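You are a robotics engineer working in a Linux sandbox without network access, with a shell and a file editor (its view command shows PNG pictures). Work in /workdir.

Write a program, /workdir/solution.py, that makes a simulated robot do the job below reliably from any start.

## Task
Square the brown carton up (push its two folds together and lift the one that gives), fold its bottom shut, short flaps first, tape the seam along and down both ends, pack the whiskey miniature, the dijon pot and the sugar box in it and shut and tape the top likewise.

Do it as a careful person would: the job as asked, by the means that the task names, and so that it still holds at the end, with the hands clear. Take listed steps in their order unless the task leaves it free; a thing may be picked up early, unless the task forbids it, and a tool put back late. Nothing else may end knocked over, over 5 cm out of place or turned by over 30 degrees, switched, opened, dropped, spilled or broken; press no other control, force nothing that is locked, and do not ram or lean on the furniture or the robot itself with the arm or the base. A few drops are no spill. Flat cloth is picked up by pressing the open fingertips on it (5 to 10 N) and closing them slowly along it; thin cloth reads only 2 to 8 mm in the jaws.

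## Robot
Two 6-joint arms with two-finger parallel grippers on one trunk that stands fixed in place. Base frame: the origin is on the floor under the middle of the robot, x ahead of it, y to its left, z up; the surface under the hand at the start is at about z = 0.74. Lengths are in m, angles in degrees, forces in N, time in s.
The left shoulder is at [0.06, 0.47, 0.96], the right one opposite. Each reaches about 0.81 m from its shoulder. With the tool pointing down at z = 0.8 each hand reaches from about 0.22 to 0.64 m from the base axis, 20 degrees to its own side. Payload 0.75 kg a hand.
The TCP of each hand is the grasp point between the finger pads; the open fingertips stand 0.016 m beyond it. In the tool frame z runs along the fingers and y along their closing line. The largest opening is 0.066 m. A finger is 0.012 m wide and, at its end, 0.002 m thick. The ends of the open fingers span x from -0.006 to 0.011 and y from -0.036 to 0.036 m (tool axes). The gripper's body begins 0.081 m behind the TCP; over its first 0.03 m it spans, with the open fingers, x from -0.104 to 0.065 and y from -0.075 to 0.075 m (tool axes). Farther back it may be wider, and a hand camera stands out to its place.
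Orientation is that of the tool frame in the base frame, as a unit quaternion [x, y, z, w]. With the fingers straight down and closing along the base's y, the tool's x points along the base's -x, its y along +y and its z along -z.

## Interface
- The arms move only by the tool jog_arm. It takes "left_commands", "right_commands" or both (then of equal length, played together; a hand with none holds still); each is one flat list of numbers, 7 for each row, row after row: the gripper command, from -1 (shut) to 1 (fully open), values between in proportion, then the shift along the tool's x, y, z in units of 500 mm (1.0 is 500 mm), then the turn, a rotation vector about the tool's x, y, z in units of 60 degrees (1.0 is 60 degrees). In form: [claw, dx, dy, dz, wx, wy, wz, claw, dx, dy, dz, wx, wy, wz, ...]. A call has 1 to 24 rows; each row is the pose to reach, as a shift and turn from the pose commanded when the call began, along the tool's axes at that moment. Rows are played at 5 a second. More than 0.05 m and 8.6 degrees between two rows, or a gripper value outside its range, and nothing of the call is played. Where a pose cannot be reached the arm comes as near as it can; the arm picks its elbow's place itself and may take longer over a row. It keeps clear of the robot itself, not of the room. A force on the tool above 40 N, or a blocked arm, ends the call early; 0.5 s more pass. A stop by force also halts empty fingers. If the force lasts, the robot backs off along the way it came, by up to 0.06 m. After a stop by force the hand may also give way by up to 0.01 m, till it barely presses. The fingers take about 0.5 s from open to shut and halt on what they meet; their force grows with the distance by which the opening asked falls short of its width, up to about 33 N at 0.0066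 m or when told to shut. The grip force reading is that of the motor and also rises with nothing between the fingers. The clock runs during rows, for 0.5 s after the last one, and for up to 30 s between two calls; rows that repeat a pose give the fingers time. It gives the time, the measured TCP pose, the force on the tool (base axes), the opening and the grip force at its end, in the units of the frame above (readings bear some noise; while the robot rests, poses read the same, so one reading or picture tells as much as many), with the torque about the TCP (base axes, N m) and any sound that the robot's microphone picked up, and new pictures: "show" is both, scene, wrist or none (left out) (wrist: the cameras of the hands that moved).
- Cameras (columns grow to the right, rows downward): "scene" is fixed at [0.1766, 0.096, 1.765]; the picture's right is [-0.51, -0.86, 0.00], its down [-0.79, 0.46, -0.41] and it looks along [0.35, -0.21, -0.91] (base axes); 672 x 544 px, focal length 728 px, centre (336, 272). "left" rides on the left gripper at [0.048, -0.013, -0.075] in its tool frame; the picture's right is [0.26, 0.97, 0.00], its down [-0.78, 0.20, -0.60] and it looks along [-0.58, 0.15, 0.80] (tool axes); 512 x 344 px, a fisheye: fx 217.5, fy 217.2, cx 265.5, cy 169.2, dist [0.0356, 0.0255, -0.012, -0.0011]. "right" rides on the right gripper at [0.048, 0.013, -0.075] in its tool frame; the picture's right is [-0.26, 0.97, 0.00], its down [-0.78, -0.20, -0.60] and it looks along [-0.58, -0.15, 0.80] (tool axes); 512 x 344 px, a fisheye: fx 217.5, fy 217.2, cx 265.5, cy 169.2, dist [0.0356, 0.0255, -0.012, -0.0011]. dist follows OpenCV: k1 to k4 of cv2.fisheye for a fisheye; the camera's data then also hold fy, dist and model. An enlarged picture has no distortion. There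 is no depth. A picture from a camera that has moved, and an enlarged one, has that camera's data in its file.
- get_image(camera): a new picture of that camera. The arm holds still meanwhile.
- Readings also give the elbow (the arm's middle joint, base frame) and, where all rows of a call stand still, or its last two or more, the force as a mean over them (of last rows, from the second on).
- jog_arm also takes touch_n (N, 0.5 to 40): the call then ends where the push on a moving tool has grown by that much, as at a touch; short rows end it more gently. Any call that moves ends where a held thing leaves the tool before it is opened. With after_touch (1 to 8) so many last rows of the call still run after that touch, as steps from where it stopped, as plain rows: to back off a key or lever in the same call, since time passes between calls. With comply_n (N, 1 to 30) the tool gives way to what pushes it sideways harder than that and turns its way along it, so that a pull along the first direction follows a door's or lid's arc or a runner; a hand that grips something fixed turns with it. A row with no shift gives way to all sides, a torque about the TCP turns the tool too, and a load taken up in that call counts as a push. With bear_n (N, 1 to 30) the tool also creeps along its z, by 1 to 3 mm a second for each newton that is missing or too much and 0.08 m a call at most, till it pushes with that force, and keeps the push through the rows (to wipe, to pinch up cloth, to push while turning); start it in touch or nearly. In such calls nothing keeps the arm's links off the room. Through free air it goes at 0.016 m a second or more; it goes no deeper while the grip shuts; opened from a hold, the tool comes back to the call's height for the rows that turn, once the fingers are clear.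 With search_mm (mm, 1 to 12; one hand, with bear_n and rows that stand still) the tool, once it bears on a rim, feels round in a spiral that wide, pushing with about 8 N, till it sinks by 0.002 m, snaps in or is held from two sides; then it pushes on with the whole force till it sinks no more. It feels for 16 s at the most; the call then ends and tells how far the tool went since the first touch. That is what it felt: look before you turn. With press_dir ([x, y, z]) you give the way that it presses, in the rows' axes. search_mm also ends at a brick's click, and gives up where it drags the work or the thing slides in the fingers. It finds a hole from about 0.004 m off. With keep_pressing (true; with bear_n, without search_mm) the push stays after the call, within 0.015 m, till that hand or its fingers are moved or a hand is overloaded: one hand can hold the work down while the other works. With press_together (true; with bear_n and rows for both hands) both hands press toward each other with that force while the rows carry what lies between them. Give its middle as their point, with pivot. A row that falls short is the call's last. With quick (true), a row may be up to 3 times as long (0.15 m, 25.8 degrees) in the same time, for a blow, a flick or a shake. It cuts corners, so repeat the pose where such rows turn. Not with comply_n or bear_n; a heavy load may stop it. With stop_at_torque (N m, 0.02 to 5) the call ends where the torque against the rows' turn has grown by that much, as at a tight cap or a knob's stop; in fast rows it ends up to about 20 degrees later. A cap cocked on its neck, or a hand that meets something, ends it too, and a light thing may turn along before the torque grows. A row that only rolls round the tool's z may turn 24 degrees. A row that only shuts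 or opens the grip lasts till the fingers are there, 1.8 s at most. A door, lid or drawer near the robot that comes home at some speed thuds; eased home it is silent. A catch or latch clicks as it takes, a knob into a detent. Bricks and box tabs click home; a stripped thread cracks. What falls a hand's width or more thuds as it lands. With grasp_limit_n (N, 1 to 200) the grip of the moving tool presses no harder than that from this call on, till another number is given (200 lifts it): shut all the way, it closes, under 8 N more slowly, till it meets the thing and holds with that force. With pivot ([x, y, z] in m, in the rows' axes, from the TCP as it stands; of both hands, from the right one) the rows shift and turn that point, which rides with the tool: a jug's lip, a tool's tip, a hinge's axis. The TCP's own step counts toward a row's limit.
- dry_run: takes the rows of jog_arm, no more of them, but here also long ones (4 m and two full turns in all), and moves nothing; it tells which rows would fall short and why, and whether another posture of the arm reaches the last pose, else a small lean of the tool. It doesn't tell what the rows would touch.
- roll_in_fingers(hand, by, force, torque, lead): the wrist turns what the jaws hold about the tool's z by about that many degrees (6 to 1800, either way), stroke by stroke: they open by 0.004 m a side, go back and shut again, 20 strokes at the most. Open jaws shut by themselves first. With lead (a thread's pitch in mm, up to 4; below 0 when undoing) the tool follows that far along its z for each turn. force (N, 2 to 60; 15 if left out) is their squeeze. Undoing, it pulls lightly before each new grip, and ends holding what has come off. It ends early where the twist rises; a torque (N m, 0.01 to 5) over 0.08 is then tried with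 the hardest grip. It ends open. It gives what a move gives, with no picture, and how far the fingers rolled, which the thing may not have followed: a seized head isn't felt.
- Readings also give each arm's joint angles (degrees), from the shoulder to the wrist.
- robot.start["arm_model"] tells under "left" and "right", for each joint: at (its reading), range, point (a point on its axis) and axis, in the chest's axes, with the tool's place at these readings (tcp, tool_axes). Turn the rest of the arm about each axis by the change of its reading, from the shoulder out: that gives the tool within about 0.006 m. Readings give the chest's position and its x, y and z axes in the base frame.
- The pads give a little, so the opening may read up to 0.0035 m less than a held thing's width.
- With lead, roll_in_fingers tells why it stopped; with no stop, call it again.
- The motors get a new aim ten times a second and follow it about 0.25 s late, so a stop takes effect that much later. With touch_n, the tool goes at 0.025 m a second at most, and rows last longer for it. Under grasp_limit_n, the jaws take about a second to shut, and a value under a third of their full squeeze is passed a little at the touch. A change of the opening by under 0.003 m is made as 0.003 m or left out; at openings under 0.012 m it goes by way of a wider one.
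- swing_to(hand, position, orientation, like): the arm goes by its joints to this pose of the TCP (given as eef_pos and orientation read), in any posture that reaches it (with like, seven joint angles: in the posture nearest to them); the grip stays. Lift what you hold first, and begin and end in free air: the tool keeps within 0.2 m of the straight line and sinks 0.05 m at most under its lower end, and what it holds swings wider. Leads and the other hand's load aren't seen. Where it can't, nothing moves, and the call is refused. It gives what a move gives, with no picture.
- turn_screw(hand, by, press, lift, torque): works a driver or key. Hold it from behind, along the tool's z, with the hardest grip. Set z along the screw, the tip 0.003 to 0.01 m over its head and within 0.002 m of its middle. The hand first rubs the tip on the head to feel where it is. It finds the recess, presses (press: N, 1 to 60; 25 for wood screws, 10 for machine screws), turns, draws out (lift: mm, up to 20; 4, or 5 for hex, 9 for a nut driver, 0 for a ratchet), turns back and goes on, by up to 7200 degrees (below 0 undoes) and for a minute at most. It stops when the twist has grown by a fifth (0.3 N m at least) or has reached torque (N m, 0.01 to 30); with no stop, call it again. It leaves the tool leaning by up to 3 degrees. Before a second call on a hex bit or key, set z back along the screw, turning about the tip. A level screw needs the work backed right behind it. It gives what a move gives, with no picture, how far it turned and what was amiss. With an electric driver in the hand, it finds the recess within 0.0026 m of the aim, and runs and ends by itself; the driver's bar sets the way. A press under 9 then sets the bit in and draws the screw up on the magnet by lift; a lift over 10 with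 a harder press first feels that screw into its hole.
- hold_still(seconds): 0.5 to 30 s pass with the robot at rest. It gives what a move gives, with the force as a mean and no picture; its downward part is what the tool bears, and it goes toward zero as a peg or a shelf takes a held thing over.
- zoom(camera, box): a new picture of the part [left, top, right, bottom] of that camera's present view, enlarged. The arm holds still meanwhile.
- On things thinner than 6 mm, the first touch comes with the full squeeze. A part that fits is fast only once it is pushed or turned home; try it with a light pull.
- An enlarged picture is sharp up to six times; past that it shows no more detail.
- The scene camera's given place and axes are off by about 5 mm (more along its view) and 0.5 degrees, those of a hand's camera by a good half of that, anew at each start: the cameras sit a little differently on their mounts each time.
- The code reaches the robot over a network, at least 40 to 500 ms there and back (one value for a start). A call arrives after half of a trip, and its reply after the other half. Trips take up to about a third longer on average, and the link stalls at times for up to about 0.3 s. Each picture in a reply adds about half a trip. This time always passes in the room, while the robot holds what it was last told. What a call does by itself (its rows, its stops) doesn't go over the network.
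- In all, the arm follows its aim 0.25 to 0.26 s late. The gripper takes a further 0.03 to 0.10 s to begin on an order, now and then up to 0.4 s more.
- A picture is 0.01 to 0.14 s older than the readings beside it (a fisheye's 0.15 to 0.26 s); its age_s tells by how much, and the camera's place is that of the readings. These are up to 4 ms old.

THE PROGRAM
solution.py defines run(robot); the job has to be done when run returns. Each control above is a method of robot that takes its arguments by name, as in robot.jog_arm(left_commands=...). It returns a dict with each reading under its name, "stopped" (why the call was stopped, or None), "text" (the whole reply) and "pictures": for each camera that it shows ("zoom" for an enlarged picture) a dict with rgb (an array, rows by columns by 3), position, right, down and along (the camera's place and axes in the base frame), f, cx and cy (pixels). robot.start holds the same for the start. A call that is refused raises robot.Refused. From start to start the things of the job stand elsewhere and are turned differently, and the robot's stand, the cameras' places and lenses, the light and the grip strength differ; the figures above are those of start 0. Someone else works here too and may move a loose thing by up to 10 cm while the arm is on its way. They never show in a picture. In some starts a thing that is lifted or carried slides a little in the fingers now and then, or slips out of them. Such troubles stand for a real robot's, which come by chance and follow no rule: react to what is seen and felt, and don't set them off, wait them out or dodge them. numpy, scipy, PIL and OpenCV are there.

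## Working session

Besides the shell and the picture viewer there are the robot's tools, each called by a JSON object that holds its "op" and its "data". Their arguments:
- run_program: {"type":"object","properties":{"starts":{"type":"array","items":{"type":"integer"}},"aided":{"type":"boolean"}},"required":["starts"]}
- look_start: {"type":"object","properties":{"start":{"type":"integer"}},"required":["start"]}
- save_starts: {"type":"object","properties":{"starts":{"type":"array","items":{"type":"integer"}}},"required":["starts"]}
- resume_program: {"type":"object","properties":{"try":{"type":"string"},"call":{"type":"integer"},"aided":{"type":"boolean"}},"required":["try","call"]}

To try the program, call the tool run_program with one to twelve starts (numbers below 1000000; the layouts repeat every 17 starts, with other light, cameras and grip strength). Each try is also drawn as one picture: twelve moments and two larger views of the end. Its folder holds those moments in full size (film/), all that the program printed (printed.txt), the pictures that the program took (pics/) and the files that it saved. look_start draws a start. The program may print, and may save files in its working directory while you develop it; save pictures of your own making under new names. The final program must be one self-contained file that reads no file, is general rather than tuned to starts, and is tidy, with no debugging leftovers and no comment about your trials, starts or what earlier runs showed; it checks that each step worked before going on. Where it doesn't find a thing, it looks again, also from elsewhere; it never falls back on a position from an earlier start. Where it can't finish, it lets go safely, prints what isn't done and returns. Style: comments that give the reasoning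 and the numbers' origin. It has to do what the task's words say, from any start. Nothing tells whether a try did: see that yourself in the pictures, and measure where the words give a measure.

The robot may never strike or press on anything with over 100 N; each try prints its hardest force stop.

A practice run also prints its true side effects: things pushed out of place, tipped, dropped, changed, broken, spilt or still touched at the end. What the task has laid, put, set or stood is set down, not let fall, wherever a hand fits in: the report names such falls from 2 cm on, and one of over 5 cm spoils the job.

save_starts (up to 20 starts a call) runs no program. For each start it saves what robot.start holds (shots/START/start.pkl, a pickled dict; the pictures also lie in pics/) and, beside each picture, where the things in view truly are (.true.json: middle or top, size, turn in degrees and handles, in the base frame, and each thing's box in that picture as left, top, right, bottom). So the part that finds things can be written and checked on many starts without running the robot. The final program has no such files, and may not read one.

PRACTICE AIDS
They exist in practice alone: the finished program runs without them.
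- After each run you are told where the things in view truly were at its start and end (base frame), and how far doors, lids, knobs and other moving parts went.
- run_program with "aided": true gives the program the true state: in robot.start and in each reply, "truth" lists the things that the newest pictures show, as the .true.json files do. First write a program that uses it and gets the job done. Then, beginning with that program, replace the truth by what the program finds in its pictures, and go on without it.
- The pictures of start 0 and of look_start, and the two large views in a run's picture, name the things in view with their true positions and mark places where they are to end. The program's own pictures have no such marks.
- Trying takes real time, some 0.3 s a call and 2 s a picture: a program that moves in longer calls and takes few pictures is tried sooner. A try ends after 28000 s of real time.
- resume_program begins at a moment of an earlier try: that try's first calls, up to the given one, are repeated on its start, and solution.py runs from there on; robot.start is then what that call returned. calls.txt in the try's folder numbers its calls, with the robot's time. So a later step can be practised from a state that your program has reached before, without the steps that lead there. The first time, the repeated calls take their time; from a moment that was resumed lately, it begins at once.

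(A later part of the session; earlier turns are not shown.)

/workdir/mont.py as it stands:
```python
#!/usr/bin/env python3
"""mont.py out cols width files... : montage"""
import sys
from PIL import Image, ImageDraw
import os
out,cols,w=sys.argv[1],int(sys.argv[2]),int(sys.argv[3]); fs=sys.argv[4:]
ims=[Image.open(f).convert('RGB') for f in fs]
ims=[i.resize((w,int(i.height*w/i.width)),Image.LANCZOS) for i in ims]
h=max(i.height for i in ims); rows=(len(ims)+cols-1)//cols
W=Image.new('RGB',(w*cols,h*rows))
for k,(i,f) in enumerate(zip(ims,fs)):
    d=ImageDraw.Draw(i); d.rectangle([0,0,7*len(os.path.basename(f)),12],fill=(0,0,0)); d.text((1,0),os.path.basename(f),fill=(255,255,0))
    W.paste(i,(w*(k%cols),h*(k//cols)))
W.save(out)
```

View /workdir/v/a.png

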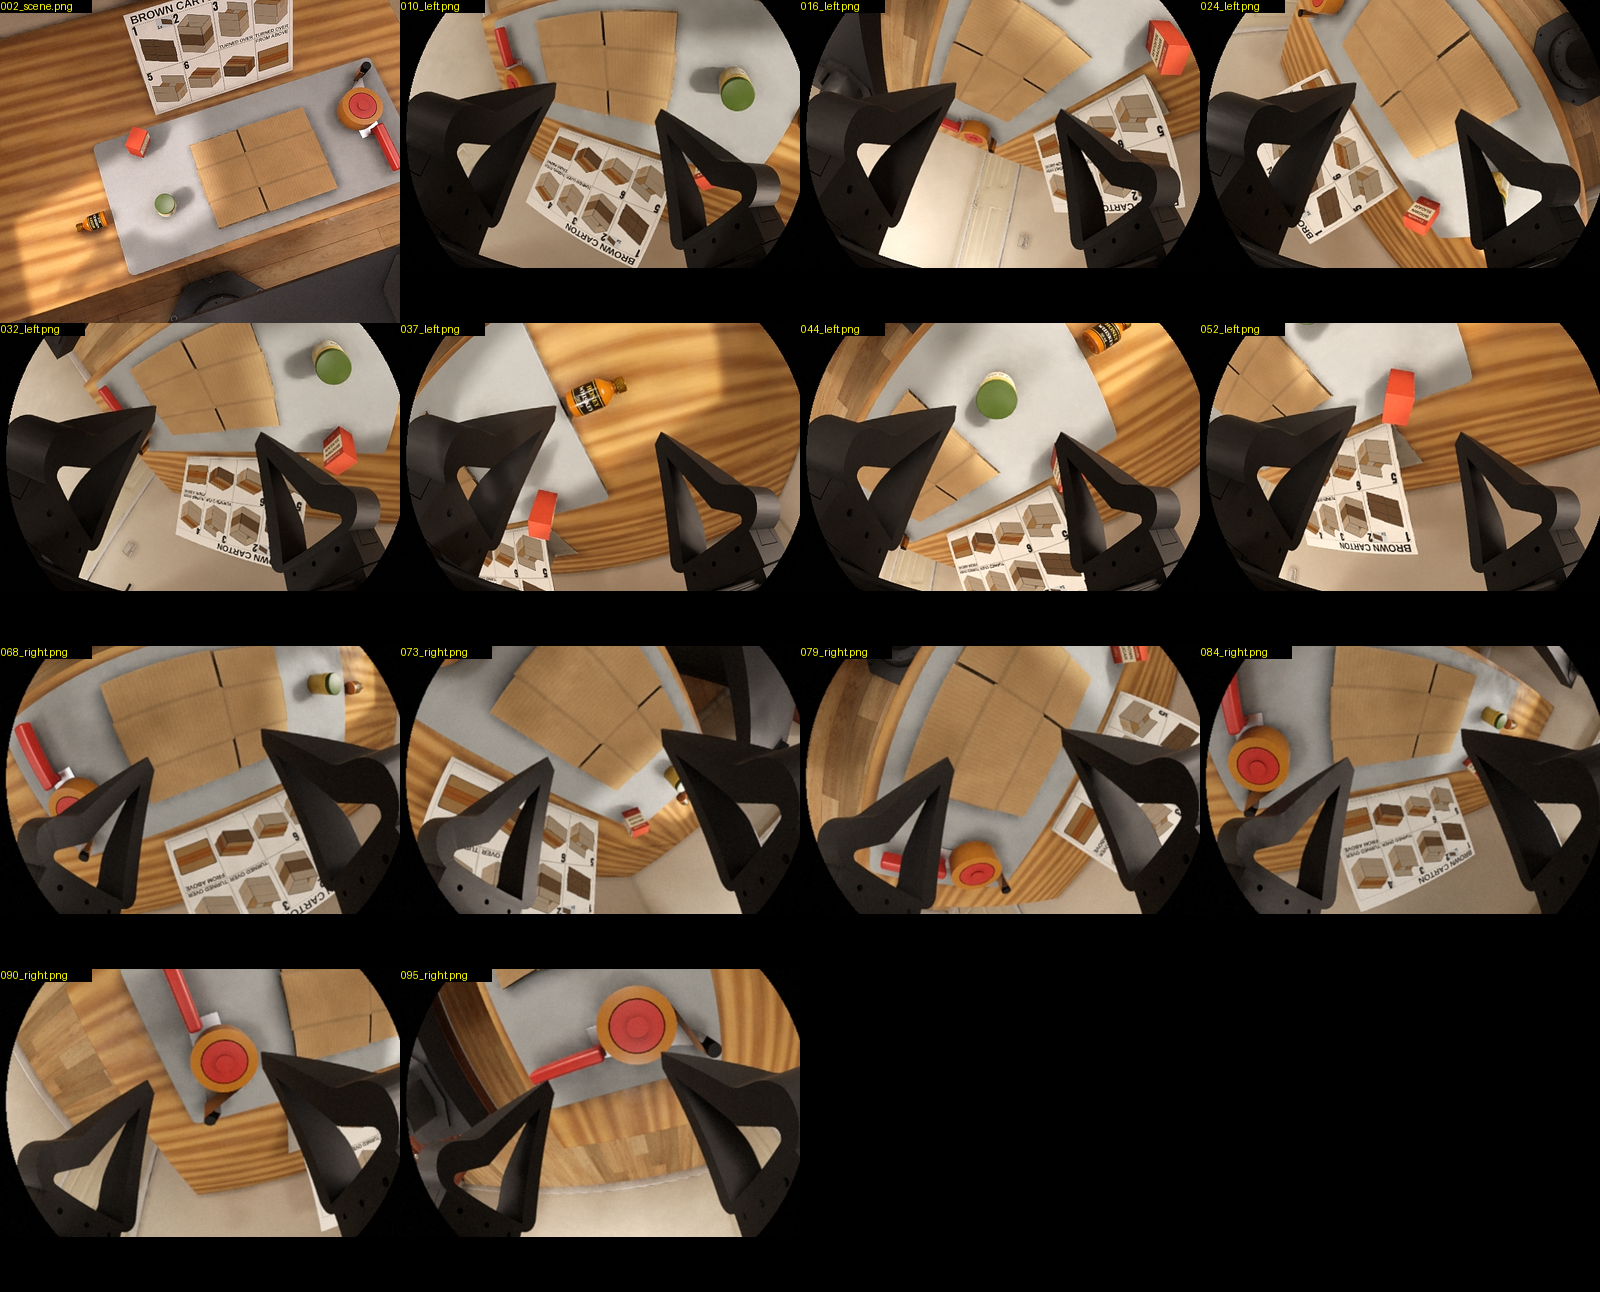

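{"op": "run_program", "data": {"starts": [19,21,23,24,26,27,29,30,31,33], "aided": true}}

```text
start 19: the program ran to its end; ended at 110 s after 84 calls; force stops 0; side effects: none; picture: runs/055_start19/film.png
truly, at the start (base frame, m): brown carton middle [0.321, -0.087, 0.754], turned -90.0 degrees; whiskey miniature middle [0.225, 0.2, 0.792], turned -15.0 degrees; brown carton inside top [0.277, -0.087, 0.825], turned -90.0 degrees; dijon pot middle [0.394, 0.209, 0.785], turned -51.0 degrees; sugar box middle [0.505, 0.086, 0.791], turned -151.0 degrees; brown carton left wall middle [0.321, -0.057, 0.76], turned to 2.0 degrees (shut 90.0, open 0.0); brown carton left top flap middle [0.404, -0.056, 0.76], turned to 0.0 degrees (shut 90.0, open 0.0); brown carton front top flap middle [0.408, -0.087, 0.754], turned to 0.0 degrees (shut 90.0, open 0.0); grey packing board middle [0.347, -0.157, 0.746], turned -90.0 degrees; brown carton left bottom flap middle [0.239, -0.057, 0.76], turned to 0.0 degrees (shut 90.0, open 0.0); brown carton back wall middle [0.322, -0.227, 0.763], turned to 178.0 degrees (shut 90.0, open 0.0); brown carton front bottom flap middle [0.235, -0.087, 0.754], turned to 0.0 degrees (shut 90.0, open 0.0); brown carton back top flap middle [0.408, -0.226, 0.763], turned to 0.0 degrees (shut 90.0, open 0.0); brown carton back bottom flap middle [0.236, -0.227, 0.763], turned to 0.0 degrees (shut 90.0, open 0.0); carton leaflet middle [0.671, -0.151, 0.873], turned -88.0 degrees; red tape gun middle [0.347, -0.472, 0.781], turned 0.0 degrees
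truly, at the end (base frame, m): brown carton middle [0.321, -0.087, 0.754], turned -90.0 degrees; whiskey miniature middle [0.225, 0.2, 0.792], turned -15.0 degrees; brown carton inside top [0.277, -0.087, 0.825], turned -90.0 degrees; dijon pot middle [0.394, 0.209, 0.785], turned -51.0 degrees; sugar box middle [0.505, 0.086, 0.791], turned -151.0 degrees; red tape gun middle [0.347, -0.472, 0.781], turned 0.0 degrees; brown carton right wall middle [0.322, -0.257, 0.756], turned to 2.0 degrees (shut 90.0, open 0.0); brown carton right top flap middle [0.405, -0.257, 0.756], turned to -0.0 degrees (shut 90.0, open 0.0); brown carton right bottom flap middle [0.24, -0.257, 0.756], turned to -0.0 degrees (shut 90.0, open 0.0); brown carton back wall middle [0.322, -0.227, 0.763], turned to 178.0 degrees (shut 90.0, open 0.0); brown carton back top flap middle [0.408, -0.226, 0.763], turned to 0.0 degrees (shut 90.0, open 0.0); brown carton back bottom flap middle [0.236, -0.227, 0.763], turned to 0.0 degrees (shut 90.0, open 0.0); grey packing board middle [0.347, -0.157, 0.746], turned -90.0 degrees; brown carton front top flap middle [0.408, -0.087, 0.754], turned to 0.0 degrees (shut 90.0, open 0.0); brown carton front bottom flap middle [0.235, -0.087, 0.754], turned to 0.0 degrees (shut 90.0, open 0.0)
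truly, parts that move: brown carton left wall turns from 90 (shut) to 0 (open) degrees: 2 at the start, 2 to 2 on the way, 2 at the end; brown carton left top flap turns from 90 (shut) to 0 (open) degrees: 0 at the start, 0 to 0 on the way, 0 at the end; brown carton front top flap turns from 90 (shut) to 0 (open) degrees: 0 at the start, 0 to 0 on the way, 0 at the end; brown carton left bottom flap turns from 90 (shut) to 0 (open) degrees: 0 at the start, 0 to 0 on the way, 0 at the end; brown carton back wall turns from 90 (shut) to 0 (open) degrees: 178 at the start, 178 to 178 on the way, 178 at the end; brown carton front bottom flap turns from 90 (shut) to 0 (open) degrees: 0 at the start, 0 to 0 on the way, 0 at the end; brown carton back top flap turns from 90 (shut) to 0 (open) degrees: 0 at the start, 0 to 0 on the way, 0 at the end; brown carton back bottom flap turns from 90 (shut) to 0 (open) degrees: 0 at the start, 0 to 0 on the way, 0 at the end
0.322_0.033 84 109.3

start 21: the program ran to its end; ended at 107 s after 76 calls; force stops 0; side effects: none; picture: runs/055_start21/film.png
truly, at the start (base frame, m): whiskey miniature middle [0.306, 0.244, 0.792], turned 132.0 degrees; brown carton inside top [0.385, -0.072, 0.825], turned -88.0 degrees; dijon pot middle [0.391, 0.164, 0.785], turned -27.0 degrees; sugar box middle [0.478, 0.257, 0.791], turned -148.0 degrees; brown carton back bottom flap middle [0.348, -0.213, 0.763], turned to 0.0 degrees (shut 90.0, open 0.0); brown carton front bottom flap middle [0.343, -0.073, 0.754], turned to 0.0 degrees (shut 90.0, open 0.0); brown carton left bottom flap middle [0.346, -0.043, 0.76], turned to 0.0 degrees (shut 90.0, open 0.0); grey packing board middle [0.397, -0.115,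 0.746], turned -90.0 degrees; brown carton back wall middle [0.435, -0.21, 0.763], turned to 178.0 degrees (shut 90.0, open 0.0); brown carton left wall middle [0.429, -0.04, 0.76], turned to 2.0 degrees (shut 90.0, open 0.0); brown carton back top flap middle [0.521, -0.207, 0.763], turned to 0.0 degrees (shut 90.0, open 0.0); brown carton left top flap middle [0.511, -0.037, 0.76], turned to 0.0 degrees (shut 90.0, open 0.0); brown carton front top flap middle [0.516, -0.067, 0.754], turned to 0.0 degrees (shut 90.0, open 0.0); red tape gun middle [0.396, -0.43, 0.781], turned 0.0 degrees; carton leaflet middle [0.726, -0.091, 0.873], turned -96.0 degrees
truly, at the end (base frame, m): brown carton middle [0.43, -0.07, 0.754], turned -88.0 degrees; whiskey miniature middle [0.306, 0.244, 0.792], turned 132.0 degrees; brown carton inside top [0.385, -0.072, 0.825], turned -88.0 degrees; dijon pot middle [0.391, 0.164, 0.785], turned -27.0 degrees; sugar box middle [0.478, 0.257, 0.791], turned -148.0 degrees; red tape gun middle [0.396, -0.43, 0.781], turned 0.0 degrees; brown carton right bottom flap middle [0.353, -0.243, 0.756], turned to -0.0 degrees (shut 90.0, open 0.0); brown carton right wall middle [0.436, -0.24, 0.756], turned to 2.0 degrees (shut 90.0, open 0.0); brown carton back bottom flap middle [0.348, -0.213, 0.763], turned to 0.0 degrees (shut 90.0, open 0.0); brown carton back wall middle [0.435, -0.21, 0.763], turned to 178.0 degrees (shut 90.0, open 0.0); brown carton right top flap middle [0.518, -0.237, 0.756], turned to -0.0 degrees (shut 90.0, open 0.0); brown carton back top flap middle [0.521, -0.207, 0.763], turned to 0.0 degrees (shut 90.0, open 0.0); grey packing board middle [0.397, -0.115, 0.746], turned -90.0 degrees; brown carton front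 bottom flap middle [0.343, -0.073, 0.754], turned to 0.0 degrees (shut 90.0, open 0.0); brown carton front top flap middle [0.516, -0.067, 0.754], turned to 0.0 degrees (shut 90.0, open 0.0); brown carton left bottom flap middle [0.346, -0.043, 0.76], turned to 0.0 degrees (shut 90.0, open 0.0)
truly, parts that move: brown carton back bottom flap turns from 90 (shut) to 0 (open) degrees: 0 at the start, 0 to 0 on the way, 0 at the end; brown carton front bottom flap turns from 90 (shut) to 0 (open) degrees: 0 at the start, 0 to 0 on the way, 0 at the end; brown carton left bottom flap turns from 90 (shut) to 0 (open) degrees: 0 at the start, 0 to 0 on the way, 0 at the end; brown carton back wall turns from 90 (shut) to 0 (open) degrees: 178 at the start, 178 to 178 on the way, 178 at the end; brown carton left wall turns from 90 (shut) to 0 (open) degrees: 2 at the start, 2 to 2 on the way, 2 at the end; brown carton back top flap turns from 90 (shut) to 0 (open) degrees: 0 at the start, 0 to 0 on the way, 0 at the end; brown carton left top flap turns from 90 (shut) to 0 (open) degrees: 0 at the start, 0 to 0 on the way, 0 at the end; brown carton front top flap turns from 90 (shut) to 0 (open) degrees: 0 at the start, 0 to 0 on the way, 0 at the end
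0.435_0.200 76 106.8

start 23: the program ran to its end; ended at 113 s after 76 calls; force stops 0; side effects: none; picture: runs/055_start23/film.png
truly, at the start (base frame, m): whiskey miniature middle [0.273, -0.007, 0.792], turned -127.0 degrees; brown carton inside top [0.358, -0.231, 0.825], turned -91.0 degrees; dijon pot middle [0.397, 0.154, 0.785], turned 68.0 degrees; sugar box middle [0.425, -0.04, 0.791], turned 97.0 degrees; brown carton back wall middle [0.4, -0.372, 0.763], turned to 178.0 degrees (shut 90.0, open 0.0); brown carton back top flap middle [0.487, -0.373, 0.763], turned to 0.0 degrees (shut 90.0, open 0.0); brown carton back bottom flap middle [0.314, -0.37, 0.763], turned to 0.0 degrees (shut 90.0, open 0.0); brown carton front top flap middle [0.489, -0.233, 0.754], turned to 0.0 degrees (shut 90.0, open 0.0); brown carton left wall middle [0.403, -0.202, 0.76], turned to 2.0 degrees (shut 90.0, open 0.0); carton leaflet middle [0.657, -0.265, 0.873], turned -90.0 degrees; brown carton left top flap middle [0.486, -0.203, 0.76], turned to 0.0 degrees (shut 90.0, open 0.0); grey packing board middle [0.352, -0.238, 0.746], turned -91.0 degrees; red tape gun middle [0.346, -0.553, 0.781], turned -1.0 degrees; brown carton front bottom flap middle [0.316, -0.23, 0.754], turned to 0.0 degrees (shut 90.0, open 0.0); brown carton left bottom flap middle [0.321, -0.2, 0.76], turned to 0.0 degrees (shut 90.0, open 0.0)
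truly, at the end (base frame, m): brown carton middle [0.403, -0.232, 0.754], turned -91.0 degrees; whiskey miniature middle [0.273, -0.007, 0.792], turned -127.0 degrees; brown carton inside top [0.358, -0.231, 0.825], turned -91.0 degrees; dijon pot middle [0.397, 0.154, 0.785], turned 68.0 degrees; sugar box middle [0.425, -0.04, 0.791], turned 97.0 degrees; red tape gun middle [0.346, -0.553, 0.781], turned -1.0 degrees; brown carton right wall middle [0.4, -0.402, 0.756], turned to 2.0 degrees (shut 90.0, open 0.0); brown carton back wall middle [0.4, -0.372, 0.763], turned to 178.0 degrees (shut 90.0, open 0.0); brown carton back bottom flap middle [0.314, -0.37, 0.763], turned to 0.0 degrees (shut 90.0, open 0.0); brown carton right top flap middle [0.482, -0.403, 0.756], turned to -0.0 degrees (shut 90.0, open 0.0); brown carton back top flap middle [0.487, -0.373, 0.763], turned to 0.0 degrees (shut 90.0, open 0.0); grey packing board middle [0.352, -0.238, 0.746], turned -91.0 degrees; brown carton front bottom flap middle [0.316, -0.23, 0.754], turned to 0.0 degrees (shut 90.0, open 0.0); brown carton front top flap middle [0.489, -0.233, 0.754], turned to 0.0 degrees (shut 90.0, open 0.0); brown carton left bottom flap middle [0.321, -0.2, 0.76], turned to 0.0 degrees (shut 90.0, open 0.0); brown carton left wall middle [0.403, -0.202, 0.76], turned to 2.0 degrees (shut 90.0, open 0.0)
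truly, parts that move: brown carton back wall turns from 90 (shut) to 0 (open) degrees: 178 at the start, 178 to 178 on the way, 178 at the end; brown carton back top flap turns from 90 (shut) to 0 (open) degrees: 0 at the start, 0 to 0 on the way, 0 at the end; brown carton back bottom flap turns from 90 (shut) to 0 (open) degrees: 0 at the start, 0 to 0 on the way, 0 at the end; brown carton front top flap turns from 90 (shut) to 0 (open) degrees: 0 at the start, 0 to 0 on the way, 0 at the end; brown carton left wall turns from 90 (shut) to 0 (open) degrees: 2 at the start, 2 to 2 on the way, 2 at the end; brown carton left top flap turns from 90 (shut) to 0 (open) degrees: 0 at the start, 0 to 0 on the way, 0 at the end; brown carton front bottom flap turns from 90 (shut) to 0 (open) degrees: 0 at the start, 0 to 0 on the way, 0 at the end; brown carton left bottom flap turns from 90 (shut) to 0 (open) degrees: 0 at the start, 0 to 0 on the way, 0 at the end
0.400_-0.154 76 112.7

start 24: the program ran to its end; ended at 116 s after 84 calls; force stops 0; side effects: none; picture: runs/055_start24/film.png
truly, at the start (base frame, m): brown carton middle [0.372, -0.195, 0.754], turned -90.0 degrees; whiskey miniature middle [0.413, 0.083, 0.792], turned -80.0 degrees; brown carton inside top [0.327, -0.195, 0.825], turned -90.0 degrees; dijon pot middle [0.268, 0.078, 0.785], turned -80.0 degrees; sugar box middle [0.512, 0.064, 0.791], turned 2.0 degrees; brown carton back wall middle [0.372, -0.335, 0.763], turned to 178.0 degrees (shut 90.0, open 0.0); brown carton back bottom flap middle [0.286, -0.335, 0.763], turned to 0.0 degrees (shut 90.0, open 0.0); brown carton left bottom flap middle [0.29, -0.165, 0.76], turned to 0.0 degrees (shut 90.0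, open 0.0); brown carton front bottom flap middle [0.286, -0.195, 0.754], turned to 0.0 degrees (shut 90.0, open 0.0); brown carton left wall middle [0.372, -0.165, 0.76], turned to 2.0 degrees (shut 90.0, open 0.0); grey packing board middle [0.397, -0.265, 0.746], turned -90.0 degrees; brown carton back top flap middle [0.458, -0.335, 0.763], turned to 0.0 degrees (shut 90.0, open 0.0); brown carton left top flap middle [0.455, -0.165, 0.76], turned to 0.0 degrees (shut 90.0, open 0.0); brown carton front top flap middle [0.458, -0.195, 0.754], turned to 0.0 degrees (shut 90.0, open 0.0)
truly, at the end (base frame, m): brown carton middle [0.372, -0.195, 0.754], turned -90.0 degrees; whiskey miniature middle [0.413, 0.083, 0.792], turned -80.0 degrees; brown carton inside top [0.327, -0.195, 0.825], turned -90.0 degrees; dijon pot middle [0.268, 0.078, 0.785], turned -80.0 degrees; sugar box middle [0.512, 0.064, 0.791], turned 2.0 degrees; red tape gun middle [0.396, -0.58, 0.781], turned 0.0 degrees; brown carton right wall middle [0.372, -0.365, 0.756], turned to 2.0 degrees (shut 90.0, open 0.0); brown carton right top flap middle [0.455, -0.365, 0.756], turned to -0.0 degrees (shut 90.0, open 0.0); brown carton right bottom flap middle [0.29, -0.365, 0.756], turned to -0.0 degrees (shut 90.0, open 0.0); brown carton back wall middle [0.372, -0.335, 0.763], turned to 178.0 degrees (shut 90.0, open 0.0); brown carton back top flap middle [0.458, -0.335, 0.763], turned to 0.0 degrees (shut 90.0, open 0.0); brown carton back bottom flap middle [0.286, -0.335, 0.763], turned to 0.0 degrees (shut 90.0, open 0.0); grey packing board middle [0.397, -0.265, 0.746], turned -90.0 degrees; brown carton front top flap middle [0.458, -0.195, 0.754], turned to 0.0 degrees (shut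 90.0, open 0.0); brown carton front bottom flap middle [0.286, -0.195, 0.754], turned to 0.0 degrees (shut 90.0, open 0.0)
truly, parts that move: brown carton back wall turns from 90 (shut) to 0 (open) degrees: 178 at the start, 178 to 178 on the way, 178 at the end; brown carton back bottom flap turns from 90 (shut) to 0 (open) degrees: 0 at the start, 0 to 0 on the way, 0 at the end; brown carton left bottom flap turns from 90 (shut) to 0 (open) degrees: 0 at the start, 0 to 0 on the way, 0 at the end; brown carton front bottom flap turns from 90 (shut) to 0 (open) degrees: 0 at the start, 0 to 0 on the way, 0 at the end; brown carton left wall turns from 90 (shut) to 0 (open) degrees: 2 at the start, 2 to 2 on the way, 2 at the end; brown carton back top flap turns from 90 (shut) to 0 (open) degrees: 0 at the start, 0 to 0 on the way, 0 at the end; brown carton left top flap turns from 90 (shut) to 0 (open) degrees: 0 at the start, 0 to 0 on the way, 0 at the end; brown carton front top flap turns from 90 (shut) to 0 (open) degrees: 0 at the start, 0 to 0 on the way, 0 at the end
0.372_-0.124 84 115.9

start 26: the program ran to its end; ended at 105 s after 81 calls; force stops 0; side effects: none; picture: runs/055_start26/film.png
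truly, at the start (base frame, m): brown carton middle [0.428, -0.157, 0.754], turned -90.0 degrees; whiskey miniature middle [0.345, 0.157, 0.792], turned 141.0 degrees; brown carton inside top [0.383, -0.157, 0.825], turned -90.0 degrees; dijon pot middle [0.476, 0.256, 0.766], turned -2.0 degrees; sugar box middle [0.598, 0.102, 0.791], turned 97.0 degrees; brown carton left bottom flap middle [0.346, -0.127, 0.76], turned to 0.0 degrees (shut 90.0, open 0.0); brown carton front bottom flap middle [0.342, -0.157, 0.754], turned to 0.0 degrees (shut 90.0, open 0.0); brown carton back bottom flap middle [0.342, -0.297, 0.763], turned to 0.0 degrees (shut 90.0, open 0.0); brown carton left wall middle [0.428, -0.127, 0.76], turned to 2.0 degrees (shut 90.0, open 0.0); brown carton back wall middle [0.428, -0.297, 0.763], turned to 178.0 degrees (shut 90.0, open 0.0); grey packing board middle [0.453, -0.227, 0.746], turned -90.0 degrees; brown carton left top flap middle [0.511, -0.127, 0.76], turned to 0.0 degrees (shut 90.0, open 0.0); brown carton front top flap middle [0.514, -0.157, 0.754], turned to 0.0 degrees (shut 90.0, open 0.0); brown carton back top flap middle [0.514, -0.297, 0.763], turned to 0.0 degrees (shut 90.0, open 0.0)
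truly, at the end (base frame, m): brown carton middle [0.428, -0.157, 0.754], turned -90.0 degrees; whiskey miniature middle [0.345, 0.157, 0.792], turned 141.0 degrees; brown carton inside top [0.383, -0.157, 0.825], turned -90.0 degrees; dijon pot middle [0.476, 0.256, 0.766], turned -2.0 degrees; sugar box middle [0.598, 0.102, 0.791], turned 97.0 degrees; red tape gun middle [0.451, -0.542, 0.781], turned 0.0 degrees; brown carton right wall middle [0.428, -0.327, 0.756], turned to 2.0 degrees (shut 90.0, open 0.0); brown carton right top flap middle [0.51, -0.327, 0.756], turned to -0.0 degrees (shut 90.0, open 0.0); brown carton right bottom flap middle [0.345, -0.327, 0.756], turned to -0.0 degrees (shut 90.0, open 0.0); brown carton back wall middle [0.428, -0.297, 0.763], turned to 178.0 degrees (shut 90.0, open 0.0); brown carton back top flap middle [0.514, -0.297, 0.763], turned to 0.0 degrees (shut 90.0, open 0.0); brown carton back bottom flap middle [0.342, -0.297, 0.763], turned to 0.0 degrees (shut 90.0, open 0.0); grey packing board middle [0.453, -0.227, 0.746], turned -90.0 degrees; brown carton front top flap middle [0.514, -0.157, 0.754], turned to 0.0 degrees (shut 90.0, open 0.0); brown carton front bottom flap middle [0.342, -0.157, 0.754], turned to 0.0 degrees (shut 90.0, open 0.0)
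truly, parts that move: brown carton left bottom flap turns from 90 (shut) to 0 (open) degrees: 0 at the start, 0 to 0 on the way, 0 at the end; brown carton front bottom flap turns from 90 (shut) to 0 (open) degrees: 0 at the start, 0 to 0 on the way, 0 at the end; brown carton back bottom flap turns from 90 (shut) to 0 (open) degrees: 0 at the start, 0 to 0 on the way, 0 at the end; brown carton left wall turns from 90 (shut) to 0 (open) degrees: 2 at the start, 2 to 2 on the way, 2 at the end; brown carton back wall turns from 90 (shut) to 0 (open) degrees: 178 at the start, 178 to 178 on the way, 178 at the end; brown carton left top flap turns from 90 (shut) to 0 (open) degrees: 0 at the start, 0 to 0 on the way, 0 at the end; brown carton front top flap turns from 90 (shut) to 0 (open) degrees: 0 at the start, 0 to 0 on the way, 0 at the end; brown carton back top flap turns from 90 (shut) to 0 (open) degrees: 0 at the start, 0 to 0 on the way, 0 at the end
0.428_0.224 81 105.2

start 27: the program ran to its end; ended at 143 s after 90 calls; force stops 0; side effects: none; picture: runs/055_start27/film.png
truly, at the start (base frame, m): whiskey miniature middle [0.51, 0.194, 0.792], turned 76.0 degrees; brown carton inside top [0.428, -0.093, 0.825], turned -87.0 degrees; dijon pot middle [0.492, 0.11, 0.785], turned -112.0 degrees; sugar box middle [0.616, 0.108, 0.791], turned -108.0 degrees; brown carton left bottom flap middle [0.388, -0.065, 0.76], turned to 0.0 degrees (shut 90.0, open 0.0); brown carton front bottom flap middle [0.386, -0.096, 0.754], turned to 0.0 degrees (shut 90.0, open 0.0); brown carton left wall middle [0.47, -0.06, 0.76], turned to 2.0 degrees (shut 90.0, open 0.0); brown carton back bottom flap middle [0.394, -0.235, 0.763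], turned to 0.0 degrees (shut 90.0, open 0.0); brown carton left top flap middle [0.553, -0.055, 0.76], turned to 0.0 degrees (shut 90.0, open 0.0); grey packing board middle [0.452, -0.224, 0.746], turned -91.0 degrees; brown carton back wall middle [0.481, -0.23, 0.763], turned to 178.0 degrees (shut 90.0, open 0.0); brown carton front top flap middle [0.558, -0.085, 0.754], turned to 0.0 degrees (shut 90.0, open 0.0); brown carton back top flap middle [0.567, -0.225, 0.763], turned to 0.0 degrees (shut 90.0, open 0.0)
truly, at the end (base frame, m): brown carton middle [0.472, -0.09, 0.754], turned -87.0 degrees; whiskey miniature middle [0.51, 0.194, 0.792], turned 76.0 degrees; brown carton inside top [0.428, -0.093, 0.825], turned -87.0 degrees; dijon pot middle [0.492, 0.11, 0.785], turned -112.0 degrees; sugar box middle [0.616, 0.108, 0.791], turned -108.0 degrees; red tape gun middle [0.444, -0.538, 0.781], turned -1.0 degrees; brown carton right bottom flap middle [0.4, -0.265, 0.756], turned to -0.0 degrees (shut 90.0, open 0.0); brown carton right wall middle [0.482, -0.26, 0.756], turned to 2.0 degrees (shut 90.0, open 0.0); brown carton back bottom flap middle [0.394, -0.235, 0.763], turned to 0.0 degrees (shut 90.0, open 0.0); brown carton back wall middle [0.481, -0.23, 0.763], turned to 178.0 degrees (shut 90.0, open 0.0); grey packing board middle [0.452, -0.224, 0.746], turned -91.0 degrees; brown carton back top flap middle [0.567, -0.225, 0.763], turned to 0.0 degrees (shut 90.0, open 0.0)
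truly, parts that move: brown carton left bottom flap turns from 90 (shut) to 0 (open) degrees: 0 at the start, 0 to 0 on the way, 0 at the end; brown carton front bottom flap turns from 90 (shut) to 0 (open) degrees: 0 at the start, 0 to 0 on the way, 0 at the end; brown carton left wall turns from 90 (shut) to 0 (open) degrees: 2 at the start, 2 to 2 on the way, 2 at the end; brown carton back bottom flap turns from 90 (shut) to 0 (open) degrees: 0 at the start, 0 to 0 on the way, 0 at the end; brown carton left top flap turns from 90 (shut) to 0 (open) degrees: 0 at the start, 0 to 0 on the way, 0 at the end; brown carton back wall turns from 90 (shut) to 0 (open) degrees: 178 at the start, 178 to 178 on the way, 178 at the end; brown carton front top flap turns from 90 (shut) to 0 (open) degrees: 0 at the start, 0 to 0 on the way, 0 at the end; brown carton back top flap turns from 90 (shut) to 0 (open) degrees: 0 at the start, 0 to 0 on the way, 0 at the end
0.481_-0.194 90 142.0

start 29: the program crashed; ended at 109 s after 78 calls; force stops 0; side effects: none; picture: runs/055_start29/film.png
truly, at the start (base frame, m): brown carton middle [0.472, -0.145, 0.754], turned -90.0 degrees; whiskey miniature middle [0.542, 0.191, 0.792], turned -36.0 degrees; brown carton inside top [0.427, -0.145, 0.825], turned -90.0 degrees; dijon pot middle [0.492, -0.005, 0.785], turned 104.0 degrees; sugar box middle [0.574, 0.012, 0.791], turned 95.0 degrees; brown carton left bottom flap middle [0.39, -0.115, 0.76], turned to 0.0 degrees (shut 90.0, open 0.0); brown carton front bottom flap middle [0.386, -0.145, 0.754], turned to 0.0 degrees (shut 90.0, open 0.0); brown carton back bottom flap middle [0.386, -0.285, 0.763], turned to 0.0 degrees (shut 90.0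, open 0.0); brown carton left wall middle [0.472, -0.115, 0.76], turned to 2.0 degrees (shut 90.0, open 0.0); brown carton back wall middle [0.472, -0.285, 0.763], turned to 178.0 degrees (shut 90.0, open 0.0); grey packing board middle [0.497, -0.215, 0.746], turned -90.0 degrees; brown carton left top flap middle [0.554, -0.115, 0.76], turned to 0.0 degrees (shut 90.0, open 0.0); brown carton front top flap middle [0.558, -0.145, 0.754], turned to 0.0 degrees (shut 90.0, open 0.0); brown carton back top flap middle [0.558, -0.285, 0.763], turned to 0.0 degrees (shut 90.0, open 0.0)
truly, at the end (base frame, m): brown carton middle [0.472, -0.145, 0.754], turned -90.0 degrees; whiskey miniature middle [0.542, 0.191, 0.792], turned -36.0 degrees; brown carton inside top [0.427, -0.145, 0.825], turned -90.0 degrees; dijon pot middle [0.492, -0.005, 0.785], turned 104.0 degrees; sugar box middle [0.574, 0.012, 0.791], turned 95.0 degrees; brown carton right bottom flap middle [0.39, -0.315, 0.756], turned to -0.0 degrees (shut 90.0, open 0.0); brown carton back bottom flap middle [0.386, -0.285, 0.763], turned to 0.0 degrees (shut 90.0, open 0.0); brown carton back wall middle [0.472, -0.285, 0.763], turned to 178.0 degrees (shut 90.0, open 0.0); red tape gun middle [0.496, -0.529, 0.781], turned 0.0 degrees; brown carton back top flap middle [0.558, -0.285, 0.763], turned to 0.0 degrees (shut 90.0, open 0.0); grey packing board middle [0.497, -0.215, 0.746], turned -90.0 degrees; brown carton front bottom flap middle [0.386, -0.145, 0.754], turned to 0.0 degrees (shut 90.0, open 0.0); brown carton left bottom flap middle [0.39, -0.115, 0.76], turned to 0.0 degrees (shut 90.0, open 0.0); brown carton left wall middle [0.472, -0.115, 0.76], turned to 2.0 degrees (shut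 90.0, open 0.0); brown carton front top flap middle [0.558, -0.145, 0.754], turned to 0.0 degrees (shut 90.0, open 0.0); brown carton left top flap middle [0.554, -0.115, 0.76], turned to 0.0 degrees (shut 90.0, open 0.0)
truly, parts that move: brown carton left bottom flap turns from 90 (shut) to 0 (open) degrees: 0 at the start, 0 to 0 on the way, 0 at the end; brown carton front bottom flap turns from 90 (shut) to 0 (open) degrees: 0 at the start, 0 to 0 on the way, 0 at the end; brown carton back bottom flap turns from 90 (shut) to 0 (open) degrees: 0 at the start, 0 to 0 on the way, 0 at the end; brown carton left wall turns from 90 (shut) to 0 (open) degrees: 2 at the start, 2 to 2 on the way, 2 at the end; brown carton back wall turns from 90 (shut) to 0 (open) degrees: 178 at the start, 178 to 178 on the way, 178 at the end; brown carton left top flap turns from 90 (shut) to 0 (open) degrees: 0 at the start, 0 to 0 on the way, 0 at the end; brown carton front top flap turns from 90 (shut) to 0 (open) degrees: 0 at the start, 0 to 0 on the way, 0 at the end; brown carton back top flap turns from 90 (shut) to 0 (open) degrees: 0 at the start, 0 to 0 on the way, 0 at the end
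Traceback (most recent call last):
  File "solution.py", line 663, in run
    p=np.array(T['red tape gun']['centre']); rad=level(p-R.shoulder)
               ~^^^^^^^^^^^^^^^^
KeyError: 'red tape gun'

start 30: the program crashed; ended at 88 s after 67 calls; force stops 0; side effects: none; picture: runs/055_start30/film.png
truly, at the start (base frame, m): whiskey miniature middle [0.367, 0.146, 0.792], turned 76.0 degrees; brown carton inside top [0.482, -0.112, 0.825], turned -101.0 degrees; dijon pot middle [0.506, 0.102, 0.785], turned 24.0 degrees; sugar box middle [0.648, 0.169, 0.791], turned -173.0 degrees; brown carton back bottom flap middle [0.415, -0.241, 0.763], turned to 0.0 degrees (shut 90.0, open 0.0); brown carton front bottom flap middle [0.441, -0.104, 0.754], turned to 0.0 degrees (shut 90.0, open 0.0); brown carton left bottom flap middle [0.45, -0.075, 0.76], turned to 0.0 degrees (shut 90.0, open 0.0); grey packing board middle [0.5, -0.172, 0.746], turned -90.0 degrees; brown carton back wall middle [0.5, -0.258, 0.763], turned to 178.0 degrees (shut 90.0, open 0.0); brown carton left wall middle [0.531, -0.09, 0.76], turned to 2.0 degrees (shut 90.0, open 0.0); brown carton left top flap middle [0.612, -0.106, 0.76], turned to 0.0 degrees (shut 90.0, open 0.0); brown carton back top flap middle [0.585, -0.274, 0.763], turned to 0.0 degrees (shut 90.0, open 0.0); brown carton front top flap middle [0.611, -0.136, 0.754], turned to 0.0 degrees (shut 90.0, open 0.0)
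truly, at the end (base frame, m): brown carton middle [0.526, -0.12, 0.754], turned -101.0 degrees; whiskey miniature middle [0.367, 0.146, 0.792], turned 76.0 degrees; brown carton inside top [0.482, -0.112, 0.825], turned -101.0 degrees; dijon pot middle [0.506, 0.102, 0.785], turned 24.0 degrees; sugar box middle [0.648, 0.169, 0.791], turned -173.0 degrees; brown carton right wall middle [0.494, -0.287, 0.756], turned to 2.0 degrees (shut 90.0, open 0.0); brown carton right bottom flap middle [0.413, -0.272, 0.756], turned to -0.0 degrees (shut 90.0, open 0.0); brown carton back wall middle [0.5, -0.258, 0.763], turned to 178.0 degrees (shut 90.0, open 0.0); brown carton back bottom flap middle [0.415, -0.241, 0.763], turned to 0.0 degrees (shut 90.0, open 0.0); red tape gun middle [0.498, -0.487, 0.781], turned 0.0 degrees; brown carton back top flap middle [0.585, -0.274, 0.763], turned to 0.0 degrees (shut 90.0, open 0.0); grey packing board middle [0.5, -0.172, 0.746], turned -90.0 degrees; brown carton front bottom flap middle [0.441, -0.104, 0.754], turned to 0.0 degrees (shut 90.0, open 0.0); brown carton left wall middle [0.531, -0.09, 0.76], turned to 2.0 degrees (shut 90.0, open 0.0); brown carton left bottom flap middle [0.45, -0.075, 0.76], turned to 0.0 degrees (shut 90.0, open 0.0); brown carton front top flap middle [0.611, -0.136, 0.754], turned to 0.0 degrees (shut 90.0, open 0.0)
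truly, parts that move: brown carton back bottom flap turns from 90 (shut) to 0 (open) degrees: 0 at the start, 0 to 0 on the way, 0 at the end; brown carton front bottom flap turns from 90 (shut) to 0 (open) degrees: 0 at the start, 0 to 0 on the way, 0 at the end; brown carton left bottom flap turns from 90 (shut) to 0 (open) degrees: 0 at the start, 0 to 0 on the way, 0 at the end; brown carton back wall turns from 90 (shut) to 0 (open) degrees: 178 at the start, 178 to 178 on the way, 178 at the end; brown carton left wall turns from 90 (shut) to 0 (open) degrees: 2 at the start, 2 to 2 on the way, 2 at the end; brown carton left top flap turns from 90 (shut) to 0 (open) degrees: 0 at the start, 0 to 0 on the way, 0 at the end; brown carton back top flap turns from 90 (shut) to 0 (open) degrees: 0 at the start, 0 to 0 on the way, 0 at the end; brown carton front top flap turns from 90 (shut) to 0 (open) degrees: 0 at the start, 0 to 0 on the way, 0 at the end
Traceback (most recent call last):
  File "solution.py", line 663, in run
    p=np.array(T['red tape gun']['centre']); rad=level(p-R.shoulder)
               ~^^^^^^^^^^^^^^^^
KeyError: 'red tape gun'

start 31: the program crashed; ended at 6 s after 1 calls; force stops 1, the hardest at 47 N; side effects: none; picture: runs/055_start31/film.png
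truly, at the start (base frame, m): brown carton middle [0.36, -0.263, 0.754], turned -85.0 degrees; whiskey miniature middle [0.314, -0.007, 0.792], turned 22.0 degrees; brown carton inside top [0.316, -0.267, 0.825], turned -85.0 degrees; dijon pot middle [0.338, 0.137, 0.778], turned -74.0 degrees; sugar box middle [0.49, -0.057, 0.791], turned -41.0 degrees; brown carton back wall middle [0.373, -0.402, 0.763], turned to 178.0 degrees (shut 90.0, open 0.0); brown carton back top flap middle [0.459, -0.394, 0.763], turned to 0.0 degrees (shut 90.0, open 0.0); grey packing board middle [0.349, -0.31, 0.746], turned -89.0 degrees; brown carton back bottom flap middle [0.287, -0.41, 0.763], turned to 0.0 degrees (shut 90.0, open 0.0); brown carton left wall middle [0.357, -0.233, 0.76], turned to 2.0 degrees (shut 90.0, open 0.0); brown carton front top flap middle [0.446, -0.255, 0.754], turned to 0.0 degrees (shut 90.0, open 0.0); brown carton left top flap middle [0.439, -0.225, 0.76], turned to 0.0 degrees (shut 90.0, open 0.0); brown carton front bottom flap middle [0.274, -0.271, 0.754], turned to 0.0 degrees (shut 90.0, open 0.0); brown carton left bottom flap middle [0.275, -0.241, 0.76], turned to 0.0 degrees (shut 90.0, open 0.0); carton leaflet middle [0.661, -0.306, 0.873], turned -92.0 degrees; red tape gun middle [0.352, -0.625, 0.781], turned 1.0 degrees
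truly, at the end (base frame, m): brown carton middle [0.36, -0.263, 0.754], turned -85.0 degrees; whiskey miniature middle [0.314, -0.007, 0.792], turned 22.0 degrees; brown carton inside top [0.316, -0.267, 0.825], turned -85.0 degrees; dijon pot middle [0.338, 0.137, 0.778], turned -74.0 degrees; sugar box middle [0.49, -0.057, 0.791], turned -41.0 degrees; red tape gun middle [0.352, -0.625, 0.781], turned 1.0 degrees
truly, parts that move: brown carton back wall turns from 90 (shut) to 0 (open) degrees: 178 at the start, 178 to 178 on the way, 178 at the end; brown carton back top flap turns from 90 (shut) to 0 (open) degrees: 0 at the start, 0 to 0 on the way, 0 at the end; brown carton back bottom flap turns from 90 (shut) to 0 (open) degrees: 0 at the start, 0 to 0 on the way, 0 at the end; brown carton left wall turns from 90 (shut) to 0 (open) degrees: 2 at the start, 2 to 2 on the way, 2 at the end; brown carton front top flap turns from 90 (shut) to 0 (open) degrees: 0 at the start, 0 to 0 on the way, 0 at the end; brown carton left top flap turns from 90 (shut) to 0 (open) degrees: 0 at the start, 0 to 0 on the way, 0 at the end; brown carton front bottom flap turns from 90 (shut) to 0 (open) degrees: 0 at the start, 0 to 0 on the way, 0 at the end; brown carton left bottom flap turns from 90 (shut) to 0 (open) degrees: 0 at the start, 0 to 0 on the way, 0 at the end
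  [stop] 1 stopped in row 24 (left hand): the force on the tool passed its limit at 47 N (the readings are from after the
Traceback (most recent call last):
  File "solution.py", line 640, in run
    rig.go({L:pose([0.25,0.65,1.1],rot(Z,20)@DOWN),R:pose([0.25,-0.75,1.1],rot(Z,-30)@DOWN)})
    ~~~~~~^^^^^^^^^^^^^^^^^^^^^^^^^^^^^^^^^^^^^^^^^^^^^^^^^^^^^^^^^^^^^^^^^^^^^^^^^^^^^^^^^^^
  File "solution.py", line 386, in go
    raise Trouble(why or short.group(0))
<run_path>.Trouble: stopped in row 24 (left hand): the force on the tool passed its limit at 47 N (the readings are from after the stop); the commanded pose is now the measured one

start 33: the program ran to its end; ended at 127 s after 84 calls; force stops 0; side effects: none; picture: runs/055_start33/film.png
truly, at the start (base frame, m): brown carton middle [0.322, -0.195, 0.754], turned -90.0 degrees; whiskey miniature middle [0.315, 0.219, 0.759], turned 180.0 degrees; brown carton inside top [0.277, -0.195, 0.825], turned -90.0 degrees; dijon pot middle [0.239, -0.009, 0.785], turned 82.0 degrees; sugar box middle [0.479, -0.018, 0.791], turned -65.0 degrees; brown carton back wall middle [0.322, -0.335, 0.763], turned to 178.0 degrees (shut 90.0, open 0.0); brown carton back top flap middle [0.408, -0.335, 0.763], turned to 0.0 degrees (shut 90.0, open 0.0); grey packing board middle [0.347, -0.265, 0.746], turned -90.0 degrees; brown carton front top flap middle [0.408, -0.195, 0.754], turned to 0.0 degrees (shut 90.0, open 0.0); brown carton left wall middle [0.322, -0.165, 0.76], turned to 2.0 degrees (shut 90.0, open 0.0); brown carton left top flap middle [0.404, -0.165, 0.76], turned to 0.0 degrees (shut 90.0, open 0.0); brown carton back bottom flap middle [0.236, -0.335, 0.763], turned to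 0.0 degrees (shut 90.0, open 0.0); brown carton front bottom flap middle [0.236, -0.195, 0.754], turned to 0.0 degrees (shut 90.0, open 0.0); brown carton left bottom flap middle [0.24, -0.165, 0.76], turned to 0.0 degrees (shut 90.0, open 0.0); carton leaflet middle [0.675, -0.221, 0.873], turned -97.0 degrees; red tape gun middle [0.346, -0.58, 0.781], turned 0.0 degrees
truly, at the end (base frame, m): brown carton middle [0.322, -0.195, 0.754], turned -90.0 degrees; whiskey miniature middle [0.315, 0.219, 0.759], turned 180.0 degrees; brown carton inside top [0.277, -0.195, 0.825], turned -90.0 degrees; dijon pot middle [0.239, -0.009, 0.785], turned 82.0 degrees; sugar box middle [0.479, -0.018, 0.791], turned -65.0 degrees; red tape gun middle [0.346, -0.58, 0.781], turned 0.0 degrees; brown carton right wall middle [0.322, -0.365, 0.756], turned to 2.0 degrees (shut 90.0, open 0.0); brown carton right top flap middle [0.404, -0.365, 0.756], turned to -0.0 degrees (shut 90.0, open 0.0); brown carton right bottom flap middle [0.24, -0.365, 0.756], turned to -0.0 degrees (shut 90.0, open 0.0); brown carton back wall middle [0.322, -0.335, 0.763], turned to 178.0 degrees (shut 90.0, open 0.0); brown carton back top flap middle [0.408, -0.335, 0.763], turned to 0.0 degrees (shut 90.0, open 0.0); brown carton back bottom flap middle [0.236, -0.335, 0.763], turned to 0.0 degrees (shut 90.0, open 0.0); grey packing board middle [0.347, -0.265, 0.746], turned -90.0 degrees; brown carton front top flap middle [0.408, -0.195, 0.754], turned to 0.0 degrees (shut 90.0, open 0.0); brown carton front bottom flap middle [0.236, -0.195, 0.754], turned to 0.0 degrees (shut 90.0, open 0.0)
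truly, parts that move: brown carton back wall turns from 90 (shut) to 0 (open) degrees: 178 at the start, 178 to 178 on the way, 178 at the end; brown carton back top flap turns from 90 (shut) to 0 (open) degrees: 0 at the start, 0 to 0 on the way, 0 at the end; brown carton front top flap turns from 90 (shut) to 0 (open) degrees: 0 at the start, 0 to 0 on the way, 0 at the end; brown carton left wall turns from 90 (shut) to 0 (open) degrees: 2 at the start, 2 to 2 on the way, 2 at the end; brown carton left top flap turns from 90 (shut) to 0 (open) degrees: 0 at the start, 0 to 0 on the way, 0 at the end; brown carton back bottom flap turns from 90 (shut) to 0 (open) degrees: 0 at the start, 0 to 0 on the way, 0 at the end; brown carton front bottom flap turns from 90 (shut) to 0 (open) degrees: 0 at the start, 0 to 0 on the way, 0 at the end; brown carton left bottom flap turns from 90 (shut) to 0 (open) degrees: 0 at the start, 0 to 0 on the way, 0 at the end
0.322_-0.272 84 126.2
```

```bash
cd /workdir; ls runs/055_start31/film runs/055_start31; python3 mont.py v/a.png 3 520 runs/055_start31/pics/000_scene.png $(ls runs/055_start31/film/* | tail -3) runs/055_start31/pics/000_left.png
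```

```text
runs/055_start31:
calls.txt
film
film.png
pics
printed.txt
solution.py

runs/055_start31/film:
00_0s.png
01_0s.png
02_0s.png
03_6s.png
04_6s.png
05_6s.png
06_6s.png
07_6s.png
08_6s.png
09_6s.png
10_6s.png
11_6s.png
```

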